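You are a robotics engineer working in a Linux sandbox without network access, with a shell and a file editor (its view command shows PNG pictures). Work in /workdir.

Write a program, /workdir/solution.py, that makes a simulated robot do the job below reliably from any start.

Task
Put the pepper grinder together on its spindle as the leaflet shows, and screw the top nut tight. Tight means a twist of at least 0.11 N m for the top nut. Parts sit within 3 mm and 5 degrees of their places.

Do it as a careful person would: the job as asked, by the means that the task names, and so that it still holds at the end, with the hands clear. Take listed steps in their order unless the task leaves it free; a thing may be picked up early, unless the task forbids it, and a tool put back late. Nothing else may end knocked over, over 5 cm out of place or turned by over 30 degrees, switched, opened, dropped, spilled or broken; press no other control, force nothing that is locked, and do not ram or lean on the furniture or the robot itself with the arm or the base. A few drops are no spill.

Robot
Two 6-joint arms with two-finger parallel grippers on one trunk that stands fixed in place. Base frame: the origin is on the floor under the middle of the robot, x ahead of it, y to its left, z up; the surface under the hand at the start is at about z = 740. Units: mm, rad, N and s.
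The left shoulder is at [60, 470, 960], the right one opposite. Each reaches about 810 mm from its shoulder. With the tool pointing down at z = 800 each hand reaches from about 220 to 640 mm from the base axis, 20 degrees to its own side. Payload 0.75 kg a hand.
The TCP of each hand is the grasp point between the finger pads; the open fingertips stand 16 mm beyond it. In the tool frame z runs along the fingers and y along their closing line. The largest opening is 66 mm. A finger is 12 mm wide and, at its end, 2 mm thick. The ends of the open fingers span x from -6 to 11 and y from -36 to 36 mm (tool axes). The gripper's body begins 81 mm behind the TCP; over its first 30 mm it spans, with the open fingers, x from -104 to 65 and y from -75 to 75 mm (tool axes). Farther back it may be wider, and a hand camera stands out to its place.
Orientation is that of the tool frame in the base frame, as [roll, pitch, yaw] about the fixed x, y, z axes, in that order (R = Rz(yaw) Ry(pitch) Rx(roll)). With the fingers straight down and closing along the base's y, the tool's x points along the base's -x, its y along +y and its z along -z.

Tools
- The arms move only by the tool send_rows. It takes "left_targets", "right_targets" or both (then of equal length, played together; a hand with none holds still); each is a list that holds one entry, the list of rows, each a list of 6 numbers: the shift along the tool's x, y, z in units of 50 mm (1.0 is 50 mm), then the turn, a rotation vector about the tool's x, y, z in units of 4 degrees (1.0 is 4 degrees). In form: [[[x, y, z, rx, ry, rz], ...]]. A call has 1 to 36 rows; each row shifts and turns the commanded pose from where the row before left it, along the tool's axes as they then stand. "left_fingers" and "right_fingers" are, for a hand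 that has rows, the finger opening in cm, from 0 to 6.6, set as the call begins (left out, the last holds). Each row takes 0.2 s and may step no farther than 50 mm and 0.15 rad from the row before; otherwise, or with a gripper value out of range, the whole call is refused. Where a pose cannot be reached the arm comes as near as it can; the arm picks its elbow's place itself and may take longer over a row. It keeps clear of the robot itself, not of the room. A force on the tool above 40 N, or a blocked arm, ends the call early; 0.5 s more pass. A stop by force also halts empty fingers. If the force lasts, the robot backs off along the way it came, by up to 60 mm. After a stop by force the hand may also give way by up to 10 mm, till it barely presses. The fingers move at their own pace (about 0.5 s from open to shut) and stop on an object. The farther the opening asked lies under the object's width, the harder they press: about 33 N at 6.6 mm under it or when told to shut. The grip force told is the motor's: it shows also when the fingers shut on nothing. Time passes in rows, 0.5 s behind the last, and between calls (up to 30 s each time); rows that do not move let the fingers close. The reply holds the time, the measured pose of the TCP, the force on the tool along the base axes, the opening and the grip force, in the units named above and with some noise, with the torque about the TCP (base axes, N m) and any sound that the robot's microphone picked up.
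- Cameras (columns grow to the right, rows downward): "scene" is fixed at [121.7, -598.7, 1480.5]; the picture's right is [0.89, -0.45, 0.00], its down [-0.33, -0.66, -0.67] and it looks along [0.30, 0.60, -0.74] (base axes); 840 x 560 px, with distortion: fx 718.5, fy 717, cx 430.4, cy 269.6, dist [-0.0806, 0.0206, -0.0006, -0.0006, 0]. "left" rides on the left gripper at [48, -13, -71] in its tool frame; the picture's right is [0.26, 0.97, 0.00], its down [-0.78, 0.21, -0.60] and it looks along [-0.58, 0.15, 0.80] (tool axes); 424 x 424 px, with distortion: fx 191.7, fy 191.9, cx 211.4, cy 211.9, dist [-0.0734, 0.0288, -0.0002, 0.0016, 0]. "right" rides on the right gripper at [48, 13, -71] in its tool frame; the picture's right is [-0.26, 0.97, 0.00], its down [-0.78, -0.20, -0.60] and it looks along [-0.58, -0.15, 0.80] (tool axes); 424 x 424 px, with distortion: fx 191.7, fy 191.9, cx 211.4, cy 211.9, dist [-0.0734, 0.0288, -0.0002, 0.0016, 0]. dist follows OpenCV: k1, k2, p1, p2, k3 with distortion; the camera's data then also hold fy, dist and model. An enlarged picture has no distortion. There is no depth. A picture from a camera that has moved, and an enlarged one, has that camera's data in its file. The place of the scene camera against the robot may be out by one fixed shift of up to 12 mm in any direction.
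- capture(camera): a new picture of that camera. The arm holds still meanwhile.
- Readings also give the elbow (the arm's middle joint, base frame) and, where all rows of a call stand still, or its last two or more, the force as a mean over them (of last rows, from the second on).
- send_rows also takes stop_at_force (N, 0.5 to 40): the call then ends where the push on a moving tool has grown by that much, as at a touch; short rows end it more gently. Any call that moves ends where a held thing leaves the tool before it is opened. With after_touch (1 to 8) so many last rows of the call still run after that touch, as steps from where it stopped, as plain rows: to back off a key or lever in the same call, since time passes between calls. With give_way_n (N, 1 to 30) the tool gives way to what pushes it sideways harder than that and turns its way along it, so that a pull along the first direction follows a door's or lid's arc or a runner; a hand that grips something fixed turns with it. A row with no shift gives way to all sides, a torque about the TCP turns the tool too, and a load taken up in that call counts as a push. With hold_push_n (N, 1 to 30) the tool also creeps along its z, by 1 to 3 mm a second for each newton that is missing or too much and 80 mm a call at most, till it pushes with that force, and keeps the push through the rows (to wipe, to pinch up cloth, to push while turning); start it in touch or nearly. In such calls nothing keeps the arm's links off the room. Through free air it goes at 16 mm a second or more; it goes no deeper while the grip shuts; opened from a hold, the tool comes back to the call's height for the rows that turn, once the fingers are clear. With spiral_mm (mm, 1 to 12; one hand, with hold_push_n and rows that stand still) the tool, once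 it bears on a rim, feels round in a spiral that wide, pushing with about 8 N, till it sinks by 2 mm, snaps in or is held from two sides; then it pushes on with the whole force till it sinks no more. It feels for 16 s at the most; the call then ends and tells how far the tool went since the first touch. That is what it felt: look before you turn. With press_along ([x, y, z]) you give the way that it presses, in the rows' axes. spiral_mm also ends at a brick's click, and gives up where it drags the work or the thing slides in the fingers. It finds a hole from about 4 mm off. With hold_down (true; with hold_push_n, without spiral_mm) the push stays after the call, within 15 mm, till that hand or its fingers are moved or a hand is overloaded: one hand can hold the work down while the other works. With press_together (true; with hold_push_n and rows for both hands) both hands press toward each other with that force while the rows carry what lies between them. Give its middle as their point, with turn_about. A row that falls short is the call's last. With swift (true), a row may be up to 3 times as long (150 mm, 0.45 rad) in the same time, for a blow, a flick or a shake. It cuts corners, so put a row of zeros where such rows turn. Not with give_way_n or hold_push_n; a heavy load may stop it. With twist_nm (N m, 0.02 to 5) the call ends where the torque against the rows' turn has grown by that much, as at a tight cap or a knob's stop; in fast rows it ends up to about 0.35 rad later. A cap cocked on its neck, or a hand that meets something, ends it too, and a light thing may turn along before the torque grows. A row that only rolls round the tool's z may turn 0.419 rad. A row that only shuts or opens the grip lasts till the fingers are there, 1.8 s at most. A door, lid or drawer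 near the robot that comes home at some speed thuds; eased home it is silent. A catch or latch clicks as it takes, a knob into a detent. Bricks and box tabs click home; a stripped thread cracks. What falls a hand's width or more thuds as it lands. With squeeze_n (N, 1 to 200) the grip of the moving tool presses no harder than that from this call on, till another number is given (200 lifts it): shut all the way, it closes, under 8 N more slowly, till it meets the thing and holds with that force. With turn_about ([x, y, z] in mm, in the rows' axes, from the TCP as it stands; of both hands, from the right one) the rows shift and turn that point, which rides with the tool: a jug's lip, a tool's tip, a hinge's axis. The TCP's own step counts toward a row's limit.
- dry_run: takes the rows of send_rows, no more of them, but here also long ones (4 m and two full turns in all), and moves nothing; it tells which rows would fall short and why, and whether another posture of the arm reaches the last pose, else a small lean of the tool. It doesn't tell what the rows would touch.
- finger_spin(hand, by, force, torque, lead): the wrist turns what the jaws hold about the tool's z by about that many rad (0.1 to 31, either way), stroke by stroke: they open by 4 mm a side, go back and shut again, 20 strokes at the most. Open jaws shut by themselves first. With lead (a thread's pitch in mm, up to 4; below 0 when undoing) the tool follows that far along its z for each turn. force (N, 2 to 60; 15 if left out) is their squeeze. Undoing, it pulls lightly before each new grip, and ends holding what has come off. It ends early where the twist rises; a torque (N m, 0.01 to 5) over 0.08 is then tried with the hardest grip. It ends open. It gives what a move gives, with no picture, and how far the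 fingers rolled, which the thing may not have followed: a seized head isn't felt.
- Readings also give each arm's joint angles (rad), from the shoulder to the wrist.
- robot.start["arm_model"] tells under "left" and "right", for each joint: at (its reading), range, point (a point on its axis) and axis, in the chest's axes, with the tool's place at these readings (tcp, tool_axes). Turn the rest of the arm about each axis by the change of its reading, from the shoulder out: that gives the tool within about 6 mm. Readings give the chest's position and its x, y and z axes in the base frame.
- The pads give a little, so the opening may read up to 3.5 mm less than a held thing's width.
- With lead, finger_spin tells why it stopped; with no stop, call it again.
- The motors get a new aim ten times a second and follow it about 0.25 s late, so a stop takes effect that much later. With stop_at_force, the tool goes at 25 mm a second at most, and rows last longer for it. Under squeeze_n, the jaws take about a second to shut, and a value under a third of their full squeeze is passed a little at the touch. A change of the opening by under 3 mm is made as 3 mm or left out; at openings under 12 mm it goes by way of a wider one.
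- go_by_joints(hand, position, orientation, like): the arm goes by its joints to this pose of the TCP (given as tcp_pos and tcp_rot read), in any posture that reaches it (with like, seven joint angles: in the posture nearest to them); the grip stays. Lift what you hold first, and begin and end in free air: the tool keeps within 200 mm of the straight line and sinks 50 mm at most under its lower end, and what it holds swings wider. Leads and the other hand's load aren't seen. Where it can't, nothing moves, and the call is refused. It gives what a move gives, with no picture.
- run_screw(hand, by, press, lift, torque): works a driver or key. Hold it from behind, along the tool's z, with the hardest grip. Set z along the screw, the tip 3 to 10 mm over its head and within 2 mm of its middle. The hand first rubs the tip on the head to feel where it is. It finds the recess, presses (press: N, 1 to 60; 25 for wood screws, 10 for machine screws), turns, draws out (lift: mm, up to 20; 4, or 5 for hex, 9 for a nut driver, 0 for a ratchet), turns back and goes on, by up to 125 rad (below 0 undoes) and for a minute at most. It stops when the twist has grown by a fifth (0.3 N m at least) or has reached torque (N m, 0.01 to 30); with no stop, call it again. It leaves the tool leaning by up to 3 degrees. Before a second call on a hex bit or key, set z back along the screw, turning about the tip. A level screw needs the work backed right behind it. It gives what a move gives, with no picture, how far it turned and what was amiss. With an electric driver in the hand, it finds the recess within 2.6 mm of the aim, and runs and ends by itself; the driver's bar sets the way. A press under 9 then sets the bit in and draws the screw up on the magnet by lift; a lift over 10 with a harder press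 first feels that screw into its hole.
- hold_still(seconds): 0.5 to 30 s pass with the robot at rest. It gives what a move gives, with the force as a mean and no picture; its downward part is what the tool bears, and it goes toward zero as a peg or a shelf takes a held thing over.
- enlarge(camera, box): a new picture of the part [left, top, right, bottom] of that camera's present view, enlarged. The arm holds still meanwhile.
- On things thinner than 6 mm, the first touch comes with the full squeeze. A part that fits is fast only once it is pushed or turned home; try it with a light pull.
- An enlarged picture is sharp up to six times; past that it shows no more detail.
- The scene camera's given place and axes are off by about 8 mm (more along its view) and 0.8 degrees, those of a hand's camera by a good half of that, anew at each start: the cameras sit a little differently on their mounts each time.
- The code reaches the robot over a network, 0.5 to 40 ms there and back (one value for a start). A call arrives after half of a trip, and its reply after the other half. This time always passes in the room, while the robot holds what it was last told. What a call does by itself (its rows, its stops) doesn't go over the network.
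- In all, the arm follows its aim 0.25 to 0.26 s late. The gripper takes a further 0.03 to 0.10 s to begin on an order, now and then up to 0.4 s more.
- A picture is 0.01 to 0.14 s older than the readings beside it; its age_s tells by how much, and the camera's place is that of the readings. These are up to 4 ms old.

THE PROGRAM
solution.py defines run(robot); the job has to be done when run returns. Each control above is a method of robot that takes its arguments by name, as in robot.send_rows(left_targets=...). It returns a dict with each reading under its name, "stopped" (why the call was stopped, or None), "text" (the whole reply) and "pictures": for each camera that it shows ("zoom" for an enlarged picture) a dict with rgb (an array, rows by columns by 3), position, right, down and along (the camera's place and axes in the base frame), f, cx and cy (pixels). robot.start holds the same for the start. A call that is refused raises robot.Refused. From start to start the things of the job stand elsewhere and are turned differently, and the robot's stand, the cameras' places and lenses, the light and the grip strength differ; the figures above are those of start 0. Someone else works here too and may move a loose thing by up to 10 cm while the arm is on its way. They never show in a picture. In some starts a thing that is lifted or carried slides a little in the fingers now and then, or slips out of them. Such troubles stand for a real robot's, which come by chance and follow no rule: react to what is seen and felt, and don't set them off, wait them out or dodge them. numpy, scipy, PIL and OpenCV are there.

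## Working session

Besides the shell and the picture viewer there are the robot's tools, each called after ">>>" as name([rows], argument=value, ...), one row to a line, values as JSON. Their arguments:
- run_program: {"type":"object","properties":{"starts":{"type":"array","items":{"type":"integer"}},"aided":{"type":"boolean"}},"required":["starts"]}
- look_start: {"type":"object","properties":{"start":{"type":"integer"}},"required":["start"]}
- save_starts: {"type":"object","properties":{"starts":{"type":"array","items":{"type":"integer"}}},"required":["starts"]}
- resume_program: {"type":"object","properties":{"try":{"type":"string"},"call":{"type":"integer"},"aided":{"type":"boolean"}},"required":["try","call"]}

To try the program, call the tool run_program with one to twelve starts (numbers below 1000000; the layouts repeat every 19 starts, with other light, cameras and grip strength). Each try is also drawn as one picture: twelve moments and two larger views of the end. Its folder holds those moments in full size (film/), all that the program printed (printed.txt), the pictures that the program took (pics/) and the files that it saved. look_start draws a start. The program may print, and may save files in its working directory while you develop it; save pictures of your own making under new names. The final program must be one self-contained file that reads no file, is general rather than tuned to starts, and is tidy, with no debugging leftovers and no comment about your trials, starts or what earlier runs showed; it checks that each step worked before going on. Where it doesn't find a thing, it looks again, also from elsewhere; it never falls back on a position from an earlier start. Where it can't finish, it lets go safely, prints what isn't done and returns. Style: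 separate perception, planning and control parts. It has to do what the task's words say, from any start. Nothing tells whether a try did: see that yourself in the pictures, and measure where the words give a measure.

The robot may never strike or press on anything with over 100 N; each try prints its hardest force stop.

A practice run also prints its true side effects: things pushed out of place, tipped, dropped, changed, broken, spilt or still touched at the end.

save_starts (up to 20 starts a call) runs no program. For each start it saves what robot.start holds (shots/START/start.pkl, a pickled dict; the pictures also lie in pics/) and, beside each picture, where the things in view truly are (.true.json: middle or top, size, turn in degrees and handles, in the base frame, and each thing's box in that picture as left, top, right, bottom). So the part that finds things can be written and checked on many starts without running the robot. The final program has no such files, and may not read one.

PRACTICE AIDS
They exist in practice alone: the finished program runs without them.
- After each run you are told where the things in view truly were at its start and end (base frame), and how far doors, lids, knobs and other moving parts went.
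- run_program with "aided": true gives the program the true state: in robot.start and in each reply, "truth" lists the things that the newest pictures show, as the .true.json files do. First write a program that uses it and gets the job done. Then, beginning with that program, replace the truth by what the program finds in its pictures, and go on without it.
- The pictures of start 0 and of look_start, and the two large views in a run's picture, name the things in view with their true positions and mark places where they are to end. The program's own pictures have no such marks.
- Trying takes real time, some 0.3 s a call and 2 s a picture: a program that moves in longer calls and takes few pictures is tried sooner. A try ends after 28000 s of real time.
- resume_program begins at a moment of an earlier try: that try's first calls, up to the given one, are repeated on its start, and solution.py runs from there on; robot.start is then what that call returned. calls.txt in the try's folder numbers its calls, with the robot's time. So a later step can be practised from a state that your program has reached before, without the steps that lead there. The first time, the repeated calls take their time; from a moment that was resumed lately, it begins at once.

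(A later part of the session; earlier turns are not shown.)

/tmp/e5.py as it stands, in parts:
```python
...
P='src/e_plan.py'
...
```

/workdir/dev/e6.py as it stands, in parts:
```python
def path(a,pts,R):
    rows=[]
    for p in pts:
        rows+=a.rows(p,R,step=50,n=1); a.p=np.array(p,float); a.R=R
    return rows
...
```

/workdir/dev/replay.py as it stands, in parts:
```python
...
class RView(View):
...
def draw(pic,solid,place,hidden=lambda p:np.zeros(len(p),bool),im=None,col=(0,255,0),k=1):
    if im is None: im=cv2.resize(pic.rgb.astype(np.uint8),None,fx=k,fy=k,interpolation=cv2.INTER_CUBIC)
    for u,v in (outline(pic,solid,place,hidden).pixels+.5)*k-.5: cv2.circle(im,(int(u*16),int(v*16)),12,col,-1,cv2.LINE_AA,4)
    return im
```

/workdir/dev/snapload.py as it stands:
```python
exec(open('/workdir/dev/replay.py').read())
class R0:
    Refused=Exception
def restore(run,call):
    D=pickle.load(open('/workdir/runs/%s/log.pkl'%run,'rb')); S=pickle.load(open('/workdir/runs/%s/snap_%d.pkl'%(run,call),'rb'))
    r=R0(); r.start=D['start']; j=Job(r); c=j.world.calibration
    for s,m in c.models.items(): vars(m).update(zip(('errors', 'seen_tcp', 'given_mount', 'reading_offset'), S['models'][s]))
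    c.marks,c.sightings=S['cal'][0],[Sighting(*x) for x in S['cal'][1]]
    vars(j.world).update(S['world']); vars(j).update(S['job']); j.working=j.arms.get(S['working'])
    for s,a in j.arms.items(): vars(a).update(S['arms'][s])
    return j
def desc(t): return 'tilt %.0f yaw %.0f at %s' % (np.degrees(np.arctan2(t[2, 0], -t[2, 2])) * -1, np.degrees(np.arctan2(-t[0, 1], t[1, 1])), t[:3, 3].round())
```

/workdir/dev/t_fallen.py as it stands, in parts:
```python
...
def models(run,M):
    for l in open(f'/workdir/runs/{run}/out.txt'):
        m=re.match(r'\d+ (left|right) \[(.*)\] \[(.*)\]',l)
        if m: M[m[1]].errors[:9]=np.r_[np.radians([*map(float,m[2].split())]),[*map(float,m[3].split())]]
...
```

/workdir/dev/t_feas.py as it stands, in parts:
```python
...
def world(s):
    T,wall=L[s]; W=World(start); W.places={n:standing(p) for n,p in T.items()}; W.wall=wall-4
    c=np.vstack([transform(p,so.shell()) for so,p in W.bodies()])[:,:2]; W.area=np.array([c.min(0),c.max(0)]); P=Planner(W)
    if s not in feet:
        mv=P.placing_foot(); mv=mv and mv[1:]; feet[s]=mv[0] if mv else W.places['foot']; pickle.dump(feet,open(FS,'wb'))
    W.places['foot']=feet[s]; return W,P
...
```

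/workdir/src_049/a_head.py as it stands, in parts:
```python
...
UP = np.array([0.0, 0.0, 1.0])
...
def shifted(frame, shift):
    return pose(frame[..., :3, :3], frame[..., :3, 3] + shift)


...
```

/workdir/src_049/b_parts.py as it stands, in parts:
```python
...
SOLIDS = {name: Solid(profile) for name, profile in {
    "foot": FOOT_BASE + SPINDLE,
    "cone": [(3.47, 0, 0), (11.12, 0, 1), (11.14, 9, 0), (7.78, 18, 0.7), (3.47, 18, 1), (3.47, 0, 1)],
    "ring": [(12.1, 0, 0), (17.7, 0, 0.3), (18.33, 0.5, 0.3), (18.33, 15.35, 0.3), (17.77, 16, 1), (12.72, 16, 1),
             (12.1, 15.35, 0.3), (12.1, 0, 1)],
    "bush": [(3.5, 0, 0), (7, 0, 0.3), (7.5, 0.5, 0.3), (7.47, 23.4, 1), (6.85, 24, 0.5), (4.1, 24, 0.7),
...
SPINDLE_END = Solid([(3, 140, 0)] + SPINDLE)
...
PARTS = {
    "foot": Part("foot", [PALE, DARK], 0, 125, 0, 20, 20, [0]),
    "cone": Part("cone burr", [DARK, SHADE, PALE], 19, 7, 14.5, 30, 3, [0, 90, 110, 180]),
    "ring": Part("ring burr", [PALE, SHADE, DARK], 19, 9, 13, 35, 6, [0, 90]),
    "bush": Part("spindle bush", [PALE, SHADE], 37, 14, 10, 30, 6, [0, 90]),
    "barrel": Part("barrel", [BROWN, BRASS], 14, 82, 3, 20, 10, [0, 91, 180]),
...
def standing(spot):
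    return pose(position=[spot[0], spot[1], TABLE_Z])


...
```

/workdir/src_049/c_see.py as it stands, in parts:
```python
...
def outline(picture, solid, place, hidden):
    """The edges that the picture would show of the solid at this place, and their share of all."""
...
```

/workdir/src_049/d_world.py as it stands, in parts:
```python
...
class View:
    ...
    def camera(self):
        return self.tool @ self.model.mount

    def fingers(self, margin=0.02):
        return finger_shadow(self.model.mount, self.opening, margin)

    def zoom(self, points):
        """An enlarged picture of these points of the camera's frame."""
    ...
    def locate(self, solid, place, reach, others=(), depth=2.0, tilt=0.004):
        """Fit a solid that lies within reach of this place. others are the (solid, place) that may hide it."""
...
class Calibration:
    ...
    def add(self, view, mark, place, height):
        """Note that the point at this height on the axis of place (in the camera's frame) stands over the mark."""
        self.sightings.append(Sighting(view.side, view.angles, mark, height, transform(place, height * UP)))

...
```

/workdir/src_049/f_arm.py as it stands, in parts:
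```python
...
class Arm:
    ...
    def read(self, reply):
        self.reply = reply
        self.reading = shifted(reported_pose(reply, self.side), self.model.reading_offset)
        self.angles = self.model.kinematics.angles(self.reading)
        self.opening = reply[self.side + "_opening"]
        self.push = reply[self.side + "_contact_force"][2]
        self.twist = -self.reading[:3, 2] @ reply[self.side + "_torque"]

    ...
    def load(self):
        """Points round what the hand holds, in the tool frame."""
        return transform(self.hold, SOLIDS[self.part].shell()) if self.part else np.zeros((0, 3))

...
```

```bash
cd /workdir && cat > dev/t_nutbare.py <<'EOF'
exec(open('/workdir/dev/snapload.py').read())
import glob,re
for run in sys.argv[1:]:
    run=os.path.basename(run)
    call=min(int(re.findall(r'snap_(\d+)',f)[0]) for f in glob.glob('/workdir/runs/%s/snap_*.pkl'%run))
    j=restore(run,call); D,P=load(run); out=[]; done=set()
    for f in D['fits']:
        if f['name']!='nut' or f['tag'] not in('locate_threaded','sight_nut'): continue
        k=max(i for i,p in enumerate(P) if not p['zoom'] and p['i']<f['call'])
        if k in done: continue
        done.add(k); p=P[k]; zs=[]
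        for z in P[k+1:]:
            if not z['zoom']: break
            zs.append(z)
        best=max((g for g in D['fits'] if g['name']=='nut' and g['tag']==f['tag'] and np.allclose(g['camera'],f['camera'])),key=lambda g:g['score'])
        if best['score']<0.3: continue
        v=RView(p,zs,j.world.calibration.models[p['side']],f['opening'])
        g=v.camera@f['guess']; foot=standing(g[:2,3])
        e=v.locate(SPINDLE_END,foot,4,[(SOLIDS[n],shifted(foot,PARTS[n].seat*UP)) for n in ('head','collar')],depth=1.0)
        t=p['truth'].get('nut'); on=t and t['centre'][2]>880
        out.append('%s%s %.2f/%.2f'%(f['tag'][0],'+' if on else '-' if t else '?',best['score'],e.score))
    print(run,*out,flush=True)
EOF
python3 dev/t_nutbare.py runs/050_start9[92346] runs/049_start8[4-6] runs/047_start7[46]
```

```text
050_start92 l+ 0.73/0.28 s+ 0.66/0.28 s+ 0.67/0.28 s+ 0.74/0.29 s+ 0.67/0.30 s+ 0.70/0.29 s+ 0.61/0.29 s+ 0.70/0.27 s+ 0.65/0.26 s+ 0.70/0.27
050_start93 l+ 0.69/0.25 s+ 0.67/0.27 s+ 0.64/0.26 s+ 0.65/0.22 s+ 0.57/0.27 s+ 0.64/0.27 s+ 0.67/0.29 s+ 0.62/0.26 s+ 0.59/0.27 s+ 0.59/0.29 s+ 0.60/0.29 s+ 0.56/0.26 s+ 0.61/0.28
050_start94 l+ 0.70/0.18 s+ 0.72/0.23 s+ 0.76/0.25 s+ 0.73/0.26 s+ 0.71/0.23 s+ 0.75/0.23 s+ 0.77/0.23 s+ 0.72/0.24 s+ 0.75/0.24 s+ 0.75/0.26 s+ 0.72/0.25
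050_start96 l- 0.36/0.72 l+ 0.72/0.24 s+ 0.74/0.30 s+ 0.75/0.27 s+ 0.72/0.24 s+ 0.74/0.29 s+ 0.70/0.27 s+ 0.72/0.25 s+ 0.72/0.26 s+ 0.71/0.25 s+ 0.74/0.30
050_start99 l- 0.31/0.63 l- 0.30/0.57 l- 0.50/0.00 s- 0.37/0.65 s- 0.35/0.61 s- 0.35/0.63 s- 0.37/0.58 s- 0.36/0.64 s- 0.37/0.66 s- 0.35/0.65 s- 0.39/0.63 s- 0.39/0.63 s- 0.36/0.65 s- 0.33/0.61 s- 0.36/0.60 l- 0.53/0.00 l+ 0.73/0.15 s+ 0.73/0.31 s+ 0.72/0.29 s+ 0.68/0.30 s+ 0.65/0.31 s+ 0.63/0.27 s+ 0.63/0.29 s+ 0.66/0.29 s+ 0.66/0.26 s+ 0.67/0.27
049_start84 l+ 0.67/0.21 s+ 0.72/0.28 s+ 0.69/0.29 s+ 0.73/0.28 s+ 0.71/0.30 s+ 0.73/0.28 s+ 0.68/0.27 s+ 0.72/0.32 s+ 0.70/0.29 s+ 0.69/0.31 s+ 0.61/0.29
049_start85 l+ 0.63/0.21 s+ 0.63/0.27 s+ 0.69/0.26 s+ 0.60/0.28 s+ 0.69/0.25 s+ 0.60/0.24 s+ 0.72/0.23 s+ 0.63/0.28 s+ 0.55/0.28 s+ 0.67/0.26 s+ 0.70/0.31
049_start86 l+ 0.71/0.21 s+ 0.63/0.25 s+ 0.64/0.28 s+ 0.68/0.27 s+ 0.64/0.26 s+ 0.65/0.21 s+ 0.63/0.25 s+ 0.63/0.24 s+ 0.71/0.26 s+ 0.69/0.24
047_start74 l+ 0.68/0.21 s+ 0.64/0.28 s+ 0.66/0.35 s+ 0.63/0.33 s+ 0.64/0.35 s+ 0.66/0.36 s+ 0.61/0.31 s+ 0.70/0.30 s+ 0.64/0.30 s+ 0.64/0.31 s+ 0.60/0.33
047_start76 l+ 0.72/0.26 s+ 0.69/0.22 s+ 0.62/0.25 s+ 0.58/0.25 s+ 0.65/0.24 s+ 0.60/0.29 s+ 0.69/0.26 s+ 0.60/0.33 s+ 0.65/0.27 s+ 0.59/0.24
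```

```bash
cd /workdir && cat > /tmp/v.py <<'EOF'
exec(open('/workdir/dev/snapload.py').read())
run='050_start99'; j=restore(run,600); D,P=load(run); ims=[]
for f in D['fits']:
    if f['name']=='nut' and f['tag']=='locate_threaded' and f['score']>0.48 and f['n']<800:
        k=max(i for i,p in enumerate(P) if not p['zoom'] and p['i']<f['call']); p=P[k]
        zs=[]
        for z in P[k+1:]:
            if not z['zoom']: break
            zs.append(z)
        v=RView(p,zs,j.world.calibration.models[p['side']],f['opening'])
        hid=v.fingers(); o=outline(v.wide,SOLIDS['nut'],f['fit'],hid); print(f['n'],f['score'],o.share)
        z=v.zoom(o.points)
        ims+= [draw(v.wide,SOLIDS['nut'],f['fit'],hid),cv2.resize(draw(z,SOLIDS['nut'],f['fit'],hid),(424,424))]
cv2.imwrite('/workdir/view/a.png',np.hstack(ims[:2]+ims[-2:])[...,::-1])
EOF
python3 /tmp/v.py
```

```text
608 0.5036026825323894 0.3191489361702128
608 0.49786761526178414 0.3191489361702128
768 0.5316426763296918 0.36213991769547327
768 0.5183516422824667 0.32806324110671936
```

View /workdir/view/a.png

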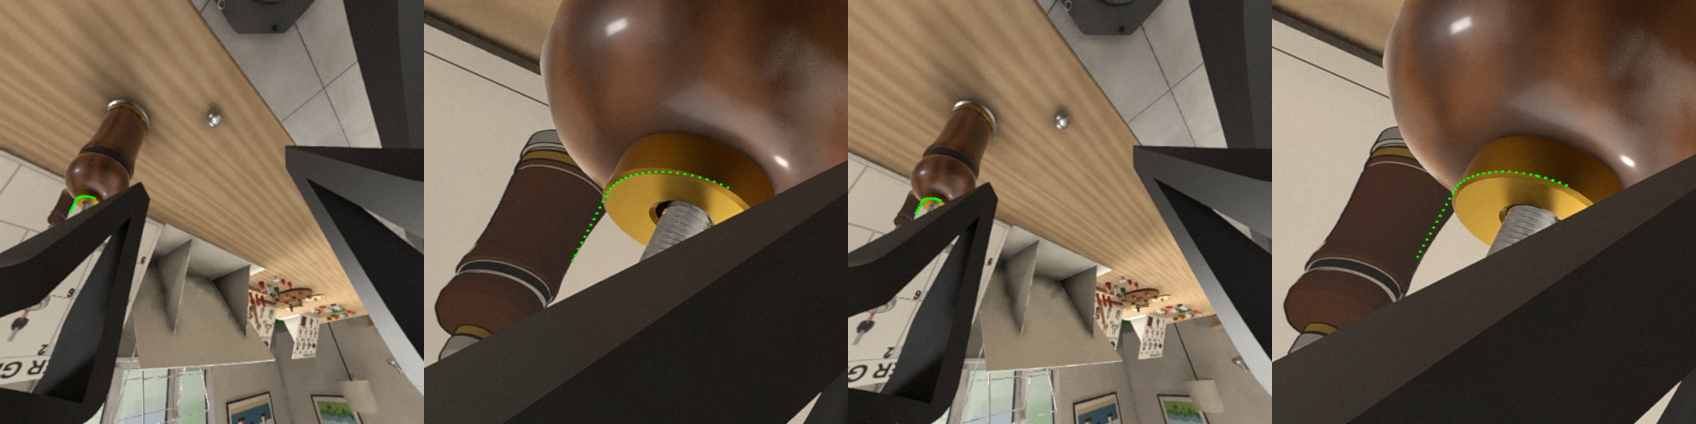

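```bash
cd /workdir && ls && wc -l src/*.py && cat src/g_task.py
```

```text
dev
pics
runs
shots
solution.py
src
src_028
src_030
src_037
src_039
src_042
src_043
src_045
src_049
src_bak_025
start0
view
    93 src/a_head.py
    51 src/a_kin.py
   180 src/b_parts.py
   273 src/c_see.py
   432 src/d_world.py
   575 src/e_plan.py
   147 src/f_arm.py
   595 src/g_task.py
  2346 total


# ======================================================================================
# The job
# ======================================================================================

# x, y (to the hand's own side), z, yaw (likewise) and tilt in degrees
SURVEY = [(340, 330, 1030, 0, 15), (420, 300, 1035, -90, 5), (420, 200, 1035, -150, 0), (390, 0, 1030, -50, 20),
          (380, 100, 1030, -10, 28), (320, 90, 1030, 0, 0), (340, 80, 1030, 70, 0), (330, 150, 970, -20, 35)]
FAR_LOOK = (300, 480, 1050, 60, 0)
PARKING = (280, 450, 1050, 0, 0)
FREE_STEP, LOADED_STEP = 45.0, 28.0
MAX_SETBACKS = 25
ENTRY_OFFSETS = [(0, 0, 0), (0, 0, 0), (0.7, 0, 0), (-0.7, 0, 0), (0, 0.7, 0), (0, -0.7, 0)]
TIP_AGREEMENT = 3.0
START_PUSH = FEELING_PUSH = 5.0
TIGHT_TWIST = 0.195
LOOSE_GAP, ENGAGED_GAP, SEATED_GAP = 6.0, 4.8, 1.5


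def station(side, x, y, z, yaw, tilt):
    sign = SIDES[side]
    return pose(hand_turn(sign * np.radians(yaw), np.radians(tilt)), [x, sign * y, z])


class Job:
    def __init__(self, robot):
        self.robot = robot
        self.world = World(robot.start)
        self.planner = Planner(self.world)
        self.arms = {side: Arm(robot, side, model) for side, model in self.world.calibration.models.items()}
        self.working = None
        self.foot_placed = self.tight = False

    def run(self):
        self.survey()
        setbacks = 0
        while not self.tight:
            try:
                self.recover()
                self.next_step()
            except Setback as setback:
                print(f"Setback: {setback}")
                setbacks += 1
                if setbacks > MAX_SETBACKS:
                    raise Failure("too much went wrong") from setback
                if self.working:
                    self.planner.shun(self.working.side, self.working.aim)

    def next_step(self):
        self.planner.least_room = FAIR_ROOM
        name = self.world.next_part() if self.foot_placed else "foot"
        if name is None:
            self.tighten()
        elif not upright(self.world.places[name]):
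            self.stand_up(name)
        elif name == "foot":
            self.place_foot()
        else:
            self.fit(name)

    def recover(self):
        """Get back to empty hands and a known place for each part."""
        carriers = [arm for arm in self.arms.values() if arm.part]
        for arm in carriers:
            self.check_grip(arm)
        for name in self.world.missing():
            if all(name != arm.part for arm in carriers):
                self.find(name)
        for arm in carriers:
            self.put_back(arm)

    def finish(self):
        """Leave the hands empty and clear of the work."""
        troubles = Setback, Failure, self.robot.Refused
        for arm in self.arms.values():
            if arm.part and arm.part not in self.world.stack:
                with contextlib.suppress(*troubles):
                    self.put_back(arm)
            if arm.part:
                self.let_go(arm, 20)
        with contextlib.suppress(*troubles):
            self.rise()
            self.use(None)

    def undone(self):
        steps = [f"fit the {PARTS[name].title}" for name in list(PARTS)[1:] if name not in self.world.stack]
        return steps + ["tighten the top nut"] * (not self.tight)

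    # ---- moving about and looking

    def use(self, side):
        """Park the arm that has worked unless it is this one, and give this one."""
        if self.working and self.working.side != side:
            self.go(self.working, station(self.working.side, *PARKING))
        self.working = self.arms.get(side)
        return self.working

    def go(self, arm, goal, width=None):
        plan, step = (self.planner.carrying_route, LOADED_STEP) if arm.part else (self.planner.route, FREE_STEP)
        tools = plan(arm.side, arm.aim, goal, max(arm.opening, width or 0), step, arm.load)
        if tools is None:
            self.planner.shun(arm.side, goal)
            self.rise()
            raise Setback(f"the {arm.side} hand has no clear way")
        if not arm.travel(tools, width):
            raise Setback(f"the {arm.side} hand was stopped on its way")

    def rise(self):
        """Take the working hand and its load above all that may stand on the table."""
        arm = self.working
        if arm:
            hang = -(arm.load @ arm.aim[2, :3]).min(initial=0)
            arm.travel(self.planner.way_up(arm.side, arm.aim, SEARCH_HEIGHT + hang, arm.opening, arm.load))

    def survey(self):
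        looks = []
        for arm in self.arms.values():
            x, y, _ = arm.aim[:3, 3]
            arm.straight(pose(arm.aim[:3, :3], [min(x, 300), y + 30 * SIDES[arm.side], 1045]), FREE_STEP)
            arm.travel(self.planner.leg(arm.side, arm.aim, station(arm.side, *PARKING), FREE_STEP), FULL_OPENING)
        for side, arm in self.arms.items():
            for where in SURVEY:
                arm.travel(self.planner.leg(side, arm.aim, station(side, *where), FREE_STEP))
                view = arm.view()
                arm.model.relate(reported_pose(arm.reply, side), view.wide.reported)
                looks.append((view, view.search([(name, rests(name, 0)) for name in PARTS], 0.06, within_work_area)))
            arm.straight(shifted(arm.aim, 70 * UP), FREE_STEP)
            arm.travel(self.planner.leg(side, arm.aim, station(side, *PARKING), FREE_STEP))
        self.world.survey(looks)

    def find(self, name):
        """Look for a part, first round where it was last seen, then all over the table."""
        world = self.world
        spot = world.last_seen.get(name, world.area.mean(0))
        sides = [side for side, arm in sorted(self.arms.items(), key=lambda item: item[1] is not self.working)
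                 if not arm.part]
        stops = [(side, tool) for side in sides for tool in self.planner.lookouts(side, spot)]
        stops += [(side, station(side, *where)) for side in sides[::-1] for where in SURVEY + [FAR_LOOK]]
        fits, eyes, closer_looks = [], [], 6
        while stops:
            side, tool = stops.pop(0)
            eye = transform(tool, self.arms[side].model.mount[:3, 3])
            if any(np.linalg.norm(eye - other) < 30 for other in eyes):
                continue
            eyes.append(eye)
            self.rise()
            arm = self.use(side)
            self.go(arm, tool, FULL_OPENING)
            view, unsure = arm.view(), []
            self.check_places(view)
            for fit in world.candidates(view, name):
                agreeing = [other for other in fits if same_place(name, other.place, fit.place)]
                if fit.score + sum(other.score for other in agreeing) > (SURE_FIT if upright(fit.place) else 1.0):
                    world.places[name] = fit.place
                    self.foot_placed &= name != "foot"
                    return
                if not agreeing:
                    unsure.append(fit.place[:2, 3])
                fits.append(fit)
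            if unsure and closer_looks:
                closer_looks -= 1
                stops[:0] = [(side, tool) for tool in self.planner.lookouts(side, unsure[0])]
            if name == world.next_part() and "foot" in world.places and self.sight_threaded(view, name):
                return
        raise Failure(f"the {PARTS[name].title} was not found")

    def look_at(self, view, name):
        """Where the loose part stands exactly."""
        world = self.world
        place = world.places[name]
        fit = view.locate(shape(name), place, 8, world.bodies(name), tilt=view.leeway(place, 0.004))
        if fit.score < MIN_FIT:
            world.forget(name)
            raise Setback(f"the {PARTS[name].title} is not where it was")
        world.places[name] = fit.place
        self.check_places(view)
        return fit.place

    def check_places(self, view):
        """Make sure that none of the loose parts in view has been moved."""
        world = self.world
        for name in world.gone(view):
            if view.locate(shape(name), world.places[name], 5, world.bodies(name)).score < MIN_FIT:
                world.forget(name)
                raise Setback(f"the {PARTS[name].title} is not where it was")

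    # ---- picking up and putting down

    def pick(self, name, grasp):
        world, arm = self.world, self.use(grasp.side)
        self.go(arm, over(grasp.tool, hover_height(name)), open_width(name))
        arm.correct(1.0)
        expected, place = world.places[name], self.look_at(arm.view(), name)
        world.forget(name)
        self.take(arm, name, place, turn_onto(expected[:3, 2], place[:3, 2]) @ grasp.tool[:3, :3])
        self.lift_off(arm)
        arm.straight(shifted(arm.aim, 40 * UP), 8)
        self.measure_hold(arm, arm.view())
        if upright(place) and grip_point(name, arm.hold)[2] > PARTS[name].pad + PARTS[name].play:
            raise Setback(f"the {PARTS[name].title} has slid down in the fingers")
        return arm

    def take(self, arm, name, place, rotation):
        """Come down on a part that has just been seen at this place, and grip it."""
        goal = grip_poses(name, place, rotation)
        arm.straight(over(goal, 8), 12)
        arm.correct(1.0)
        if arm.push < BLOCKED and arm.settle(goal, pad_point(name), 14, 0.7 if name == "nut" else 1.0):
            arm.fingers(0)
            if grips(arm.opening, name):
                arm.part, arm.hold = name, between_pads(name, inverse(arm.tool) @ place)
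                return
            arm.fingers(open_width(name))
        arm.straight(over(goal, hover_height(name)), 20)
        raise Setback(f"the fingers did not get hold of the {PARTS[name].title}")

    def check_grip(self, arm):
        if not grips(arm.opening, arm.part):
            name, arm.part = arm.part, None
            self.world.last_seen[name] = arm.tool[:2, 3]
            raise Setback(f"the {PARTS[name].title} slipped out of the fingers")

    def measure_hold(self, arm, view):
        """Find how the part sits in the fingers."""
        self.check_grip(arm)
        fit = view.locate_held(arm.part, arm.hold)
        if fit.score < MIN_FIT:
            raise Setback(f"the {PARTS[arm.part].title} is not seen in the fingers")
        arm.hold = fit.place

    def place_foot(self):
        """Stand the foot where both hands can work on it."""
        move = self.world.movable("foot") and self.planner.placing_foot()
        if move:
            self.carry(*move)
        self.foot_placed = True

    def stand_up(self, name):
        """Stand a fallen part up, which may take more than one grip."""
        for _ in range(8):
            grasp, self.world.places[name] = self.planner.righting(name)
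            if np.isinf(grasp.cost):
                self.make_room(name)
            else:
                self.put_back(self.pick(name, grasp))
            if upright(self.world.places[name]):
                return
        raise Failure(f"the {PARTS[name].title} could not be stood up")

    def make_room(self, name):
        """Move something out of the way of a part that no hand can take, or else put up with less room."""
        move = self.planner.making_room(name)
        if move:
            self.carry(*move)
        elif self.planner.least_room > SCANT_ROOM:
            self.planner.least_room = SCANT_ROOM
        else:
            raise Failure(f"the {PARTS[name].title} is where no hand can take it")

    def carry(self, name, spot, grasp):
        arm = self.pick(name, grasp)
        grasp = self.planner.on_table(arm.side, name, arm.hold, spot, self.world.bodies())
        if np.isinf(grasp.cost):
            raise Setback(f"the {PARTS[name].title} cannot be put there with this grip")
        self.set_down(arm, grasp.tool)

    def put_back(self, arm):
        self.lift_off(arm)
        spots = self.planner.resting_spots(arm.part, self.world.last_seen[arm.part])
        grasp = self.planner.putting_down(arm.side, arm.part, arm.hold, spots)
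        if np.isinf(grasp.cost):
            raise Failure(f"there is no room to put the {PARTS[arm.part].title} down")
        self.set_down(self.use(arm.side), grasp.tool)

    def set_down(self, arm, tool):
        """Let go of the held part about at this pose of the hand, and see how it has come to rest."""
        name, place = arm.part, tool @ arm.hold
        self.go(arm, shifted(tool, 40 * UP))
        arm.correct(1.0)
        self.measure_hold(arm, arm.view())
        goal = holding_pose(arm.hold, tool[:3, :3], place)
        arm.straight(shifted(goal, 10 * UP), 10)
        arm.correct(1.0)
        arm.settle(shifted(goal, 3 * UP), arm.hold[:3, 3], 12, 2.0)
        arm.straight(shifted(goal, -2 * UP), 2)
        self.world.places[name] = standing(arm.bottom)
        self.let_go(arm, hover_height(name) + 10)
        if place[2, 2] > 0.999:
            self.look_at(arm.view(), name)
        else:
            self.world.forget(name)
            self.find(name)

    def let_go(self, arm, rise):
        arm.fingers(open_width(arm.part))
        arm.part = None
        arm.straight(shifted(arm.aim, rise * UP), 15)

    # ---- threading parts onto the spindle

    def fit(self, name):
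        """Fetch a part, thread it onto the spindle and see that it has gone down to its seat."""
        world = self.world
        arm = self.fetch(name)
        grasp = self.planner.on_spindle(arm.side, name, arm.hold, world.places["foot"],
                                        world.bodies("foot", *world.stack))
        if np.isinf(grasp.cost):
            raise Setback(f"the {PARTS[name].title} cannot be threaded with this grip")
        rotation = grasp.tool[:3, :3]
        self.thread(arm, rotation)
        if name == "nut":
            self.stroke(arm, LOOSE_GAP, True)
        elif name == "barrel":
            self.pass_ring(arm, rotation)
        else:
            self.lower(arm, rotation, self.planner.stop_height(arm.side, name, arm.hold))
            if arm.bottom[2] > TABLE_Z + captive_height(name):
                raise Setback(f"the {PARTS[name].title} has stuck at the spindle's tip")
        world.last_seen[name] = world.places["foot"][:2, 3]
        self.let_go(arm, TABLE_Z + SPINDLE_TOP + 50 - arm.aim[2, 3])
        if not self.sight_threaded(arm.view(), name):
            raise Setback(f"the {PARTS[name].title} is not seen on the spindle")
        if name not in world.stack:
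            raise Setback(f"the {PARTS[name].title} hangs over its seat")

    def sight_threaded(self, view, name):
        """Note where a part is on the spindle, which may have been dragged a little. False if it is not seen there."""
        world = self.world
        fit = view.locate_threaded(name, world.seat(name), world.bodies("foot"))
        if fit.score < SURE_FIT:
            marks = [name] * is_broad(name) + [world.landmark()]
            if any(self.sight_grinder(view, (), mark, 25, CLEAR_FIT) for mark in marks):
                fit = view.locate_threaded(name, world.seat(name), world.bodies("foot"))
        if fit.score > CLEAR_FIT:
            world.take_in(name, fit.place)
        return fit.score > CLEAR_FIT

    def fetch(self, name):
        """Pick a part up with a grip that suits the spindle, if need be by way of a better spot."""
        for _ in range(6):
            grasp = self.planner.next_grasp(name, self.world.places[name])
            move = self.planner.relaying(name, grasp.cost)
            if move:
                self.carry(*move)
            elif np.isfinite(grasp.cost):
                break
            else:
                self.make_room(name)
        else:
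            raise Failure(f"no hand can bring the {PARTS[name].title} to the spindle")
        arm = self.pick(name, grasp)
        if name == "nut" and not on_wrist_axis(arm.hold):
            raise Setback("the top nut sits askew in the fingers")
        return arm

    def thread(self, arm, rotation):
        for offset in ENTRY_OFFSETS:
            if self.enter(arm, rotation, self.sight_tip(arm, rotation) + rotation @ offset * [1, 1, 0]):
                return
            self.lift(arm, SPINDLE_TOP + 25)
        raise Setback(f"the {PARTS[arm.part].title} did not go onto the spindle")

    def threading_pose(self, arm, rotation, bottom):
        """The hand's pose that has the held part upright with its bottom at this point."""
        tool = upright_pose(arm.hold, rotation, bottom)
        if self.planner.strain(arm.side, tool[None])[0] > MAX_STRAIN:
            raise Setback(f"the {PARTS[arm.part].title} has swung too far in the fingers")
        return tool

    def sight_grinder(self, view, load, mark=None, reach=10, enough=MIN_FIT):
        """Bring the grinder's place up to date from one of its parts. False if that is not seen."""
        world = self.world
        mark = mark or world.landmark()
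        others = [*load, *world.bodies(mark, "foot"), (SPINDLE_ROD, world.places["foot"])]
        fit = view.locate(shape(mark), world.seat(mark), reach, others)
        if fit.score > enough:
            world.places["foot"] = pose(position=fit.place[:3, 3] - PARTS[mark].seat * UP)
        return fit.score > enough

    def sight_ring(self, view, load):
        """Note how far the ring burr, which has some play, sits off the middle of the foot that was just seen."""
        world = self.world
        others = [*load, *world.bodies("ring", "foot"), (SPINDLE_ROD, world.places["foot"])]
        fit = view.locate(SOLIDS["ring"], world.seat("ring"), 3, others, depth=0.3)
        if fit.score > 0.45:
            world.ring_shift = (fit.place - world.seat("ring"))[:3, 3] * [1, 1, 0]

    def sight_tip(self, arm, rotation):
        """Where the spindle's tip is, from two looks at it that agree."""
        world, eyes, sights = self.world, [], []
        for _ in range(5):
            on_tip = self.threading_pose(arm, rotation, world.places["foot"][:3, 3] + SPINDLE_TOP * UP)
            self.go(arm, self.planner.tip_look(arm.side, arm.part, arm.hold, on_tip, eyes))
            view = arm.view()
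            eyes.append(view.camera[:3, 3])
            end = self.sight_spindle(arm, view)
            if end.score > CLEAR_FIT:
                point = transform(end.place, SPINDLE_TOP * UP)
                agreeing = [sight for sight in sights if np.linalg.norm(sight[1] - point) < TIP_AGREEMENT]
                sights.append((eyes[-1], point))
                if agreeing:
                    tip = crossing(agreeing + sights[-1:])
                    world.places["foot"] = standing(tip)
                    return tip
        raise Setback("the spindle's tip is not seen clearly")

    def sight_spindle(self, arm, view):
        """Fit the spindle's end, once the held part and the grinder have been found in the view."""
        world, name = self.world, arm.part
        self.measure_hold(arm, view)
        if name == "nut" and not on_wrist_axis(arm.hold, 1.5):
            raise Setback("the top nut sits askew in the fingers")
        load = [(SOLIDS[name], view.tool @ arm.hold)]
        seen = self.sight_grinder(view, load)
        if seen and name == "barrel":
            self.sight_ring(view, load)
        end = view.locate(SPINDLE_END, world.places["foot"], 4, load + world.bodies("foot"), depth=1.0)
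        if end.score < MIN_FIT and not seen:
            world.forget("foot")
            raise Setback("the foot is not where it was")
        return end

    def enter(self, arm, rotation, tip):
        """Set the held part over the tip and push it on a little way. False if it does not go on."""
        def over_tip(height):
            return self.threading_pose(arm, rotation, tip + height * UP)

        arm.follow([over_tip(height) for height in (25, 25, 25, 18, 12, 10)])
        arm.correct(1.0)
        for _ in range(3):
            bottom = arm.hold[:3, 3]
            if not arm.settle(over_tip(2), bottom, 16, 0.5 if is_snug(arm.part) else 2):
                return False
            self.measure_hold(arm, arm.view())
            if np.linalg.norm(arm.hold[:2, 3] - bottom[:2]) < 0.6:
                break
        for depth in np.arange(1, 22, 2.0):
            arm.straight(over_tip(-depth), 2)
            if tip[2] - arm.bottom[2] > 6 or arm.push > TOUCH:
                break
        self.check_grip(arm)
        return tip[2] - arm.bottom[2] > (2.5 if arm.part == "nut" else 6)

    def lower(self, arm, rotation, height, shift=0.0):
        """Follow the spindle down till the part's bottom is this high over the table. False if it meets something."""
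        low = self.world.places["foot"][:3, 3] + shift + height * UP
        for _ in range(30):
            if arm.bottom[2] < low[2] + 1.5 or arm.push > TOUCH:
                break
            arm.correct(0.6)
            left = transform(arm.aim, arm.hold[:3, 3])[2] - low[2]
            arm.straight(upright_pose(arm.hold, rotation, low + max(left - 15, 0) * UP), 5)
        return arm.bottom[2] < low[2] + 3

    def pass_ring(self, arm, rotation):
        """Steer the barrel, which has little room there, over the ring burr, and feel for the way if it lands on it."""
        world = self.world
        for _ in range(3):
            self.lower(arm, rotation, RING_TOP + 14, world.ring_shift)
            view = arm.view()
            self.measure_hold(arm, view)
            self.sight_grinder(view, [(SOLIDS["barrel"], view.tool @ arm.hold)], reach=18)
            world.places["foot"] = standing(world.places["foot"][:3, 3])
            shift = 0.85 * world.ring_shift
            over_ring = upright_pose(arm.hold, rotation, world.places["foot"][:3, 3] + shift + (RING_TOP + 4) * UP)
            arm.settle(over_ring, arm.hold[:3, 3], 16, 0.6)
            if self.lower(arm, rotation, RING_TOP - 8, shift):
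                self.lower(arm, rotation, self.planner.stop_height(arm.side, "barrel", arm.hold))
                return
            arm.bear_down(FEELING_PUSH, spiral_mm=4)
            arm.ease_off()
            self.measure_hold(arm, arm.view())
            if arm.bottom[2] < TABLE_Z + RING_TOP - 7:
                return
            self.lift(arm, RING_TOP + 25)
        raise Setback("the barrel did not go over the ring burr")

    def lift(self, arm, height):
        """Draw the held part up the spindle till its bottom is at this height over the table."""
        for _ in range(12):
            left = TABLE_Z + height - arm.bottom[2]
            if left < 3:
                break
            arm.straight(shifted(arm.aim, min(left, 20) * UP), 6)
            arm.correct(0.6)

    def lift_off(self, arm):
        """Draw the held part off the spindle, if it is on it."""
        if "foot" in self.world.places and off_axis(arm.tool @ arm.hold, self.world.places["foot"]) < BARREL_PLAY:
            self.lift(arm, SPINDLE_TOP + 10)

    # ---- the nut

    def tighten(self):
        """Run the nut down with one hand, stroke by stroke, while the other holds the barrel."""
        turning, steadying = self.planner.tightening(self.world.places["foot"])
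        arm, holder = self.use(turning.side), self.arms[steadying.side]
        self.go(arm, shifted(turning.tool, hover_height("nut") * UP), open_width("nut"))
        gaps = [self.sight_nut(arm.view(), LOOSE_GAP / 2, 6)[1]]
        try:
            self.steady(holder, steadying.tool)
            tight = False
            for _ in range(14):
                place, gap = self.sight_nut(arm.view(), gaps[-1], 3)
                self.tight = tight and gap < SEATED_GAP
                if self.tight:
                    return
                gaps.append(gap)
                self.take(arm, "nut", place, turn_onto(arm.tool[:3, 2], -UP) @ arm.tool[:3, :3])
                stalled = len(gaps) > 3 and gaps[-3] - gap < 0.6
                tight = self.stroke(arm, gap, gap > ENGAGED_GAP or (stalled and gap > SEATED_GAP))
                self.let_go(arm, 32)
                arm.roll_to(-ROLL_SPAN, 0.41)
            raise Failure("the top nut did not come tight")
        finally:
            self.withdraw(holder)

    def sight_nut(self, view, gap, reach):
        """The nut's place on the spindle, and how far it is over its seat."""
        world, nut = self.world, SOLIDS["nut"]
        if not self.sight_grinder(view, [(nut, shifted(world.seat("nut"), gap * UP))]):
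            world.forget("foot")
            raise Setback("the grinder is not where it was")
        fit = view.locate(nut, shifted(world.seat("nut"), gap * UP), reach, depth=reach / 2)
        if fit.score < MIN_FIT:
            world.stack.remove("nut")
            raise Setback("the top nut is not seen on the spindle")
        return fit.place, fit.place[2, 3] - world.seat("nut")[2, 3]

    def steady(self, holder, tool):
        """Grip the barrel from the side."""
        holder.travel(self.planner.swing(holder.side, holder.aim, backed_off(tool)), FULL_OPENING)
        holder.correct(1.0)
        fit = holder.view().locate(GRINDER, self.world.places["foot"], 10, depth=5.0, tilt=0.03)
        if fit.score < MIN_FIT:
            raise Setback("the other hand does not see the barrel")
        goal = steady_poses(fit.place, turn_onto(UP, fit.place[:3, 2]) @ tool[:3, :3])
        for stop in (backed_off(goal), goal):
            holder.straight(stop, 10)
            holder.correct(1.0)
        if holder.settle(goal, STEADY_PAD, 10, 1.0):
            holder.fingers(0)
        if not grips(holder.opening, "barrel", STEADY_HEIGHT - PARTS["barrel"].seat):
            raise Setback("the other hand did not get hold of the barrel")

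    def withdraw(self, holder):
        holder.fingers(FULL_OPENING)
        holder.straight(backed_off(holder.aim), 15)
        holder.travel(self.planner.swing(holder.side, holder.aim, station(holder.side, *PARKING)))

    def stroke(self, arm, gap, pushing):
        """Turn the held nut as far as the wrist goes. True if it has come tight."""
        if pushing:
            arm.bear_down(START_PUSH)
            arm.roll_to(ROLL_SPAN, 0.3, hold_push_n=START_PUSH, twist_nm=TIGHT_TWIST)
            arm.ease_off()
            return False
        twists = [0.0]
        while arm.roll < ROLL_SPAN - 0.05:
            if not arm.roll_to(min(arm.roll + (0.3 if gap < SEATED_GAP else 1.8), ROLL_SPAN), 0.2):
                return False
            twists.append(arm.twist)
            if np.mean(twists[-2:]) > TIGHT_TWIST:
                return True
        return False


def grips(opening, name, height=None):
    """Whether shut fingers at this opening have the part between them; the pads give a little."""
    solid = SOLIDS[name]
    width = grip_width(name) if height is None else 2 * solid.r[np.abs(solid.z - height) < 15].max()
    return -4.8 < opening - width < 3


def on_wrist_axis(hold, leeway=1.0):
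    return np.hypot(*hold[:2, 3]) < 1.6 * leeway and np.hypot(*hold[:2, 2]) < 0.05 * leeway


def between_pads(name, hold):
    """A part's pose in the tool frame once the pads have centred it and set it square to them."""
    grip = grip_point(name, hold) * [1, 0, 1]
    rotation = turn_onto(hold[:3, 2], unit(hold[:3, 2] * [1, 0, 1])) @ hold[:3, :3]
    return pose(rotation, grip - PARTS[name].grip * rotation[:, 2])


def run(robot):
    job = Job(robot)
    try:
        job.run()
    except Exception as error:  # whatever has ended the work, the hands still have to let go
        print(f"Stopped: {error!r}")
    job.finish()
    undone = ", ".join(job.undone())
    print(f"Not done: {undone}" if undone else "The grinder is together and its top nut is tight.")
```

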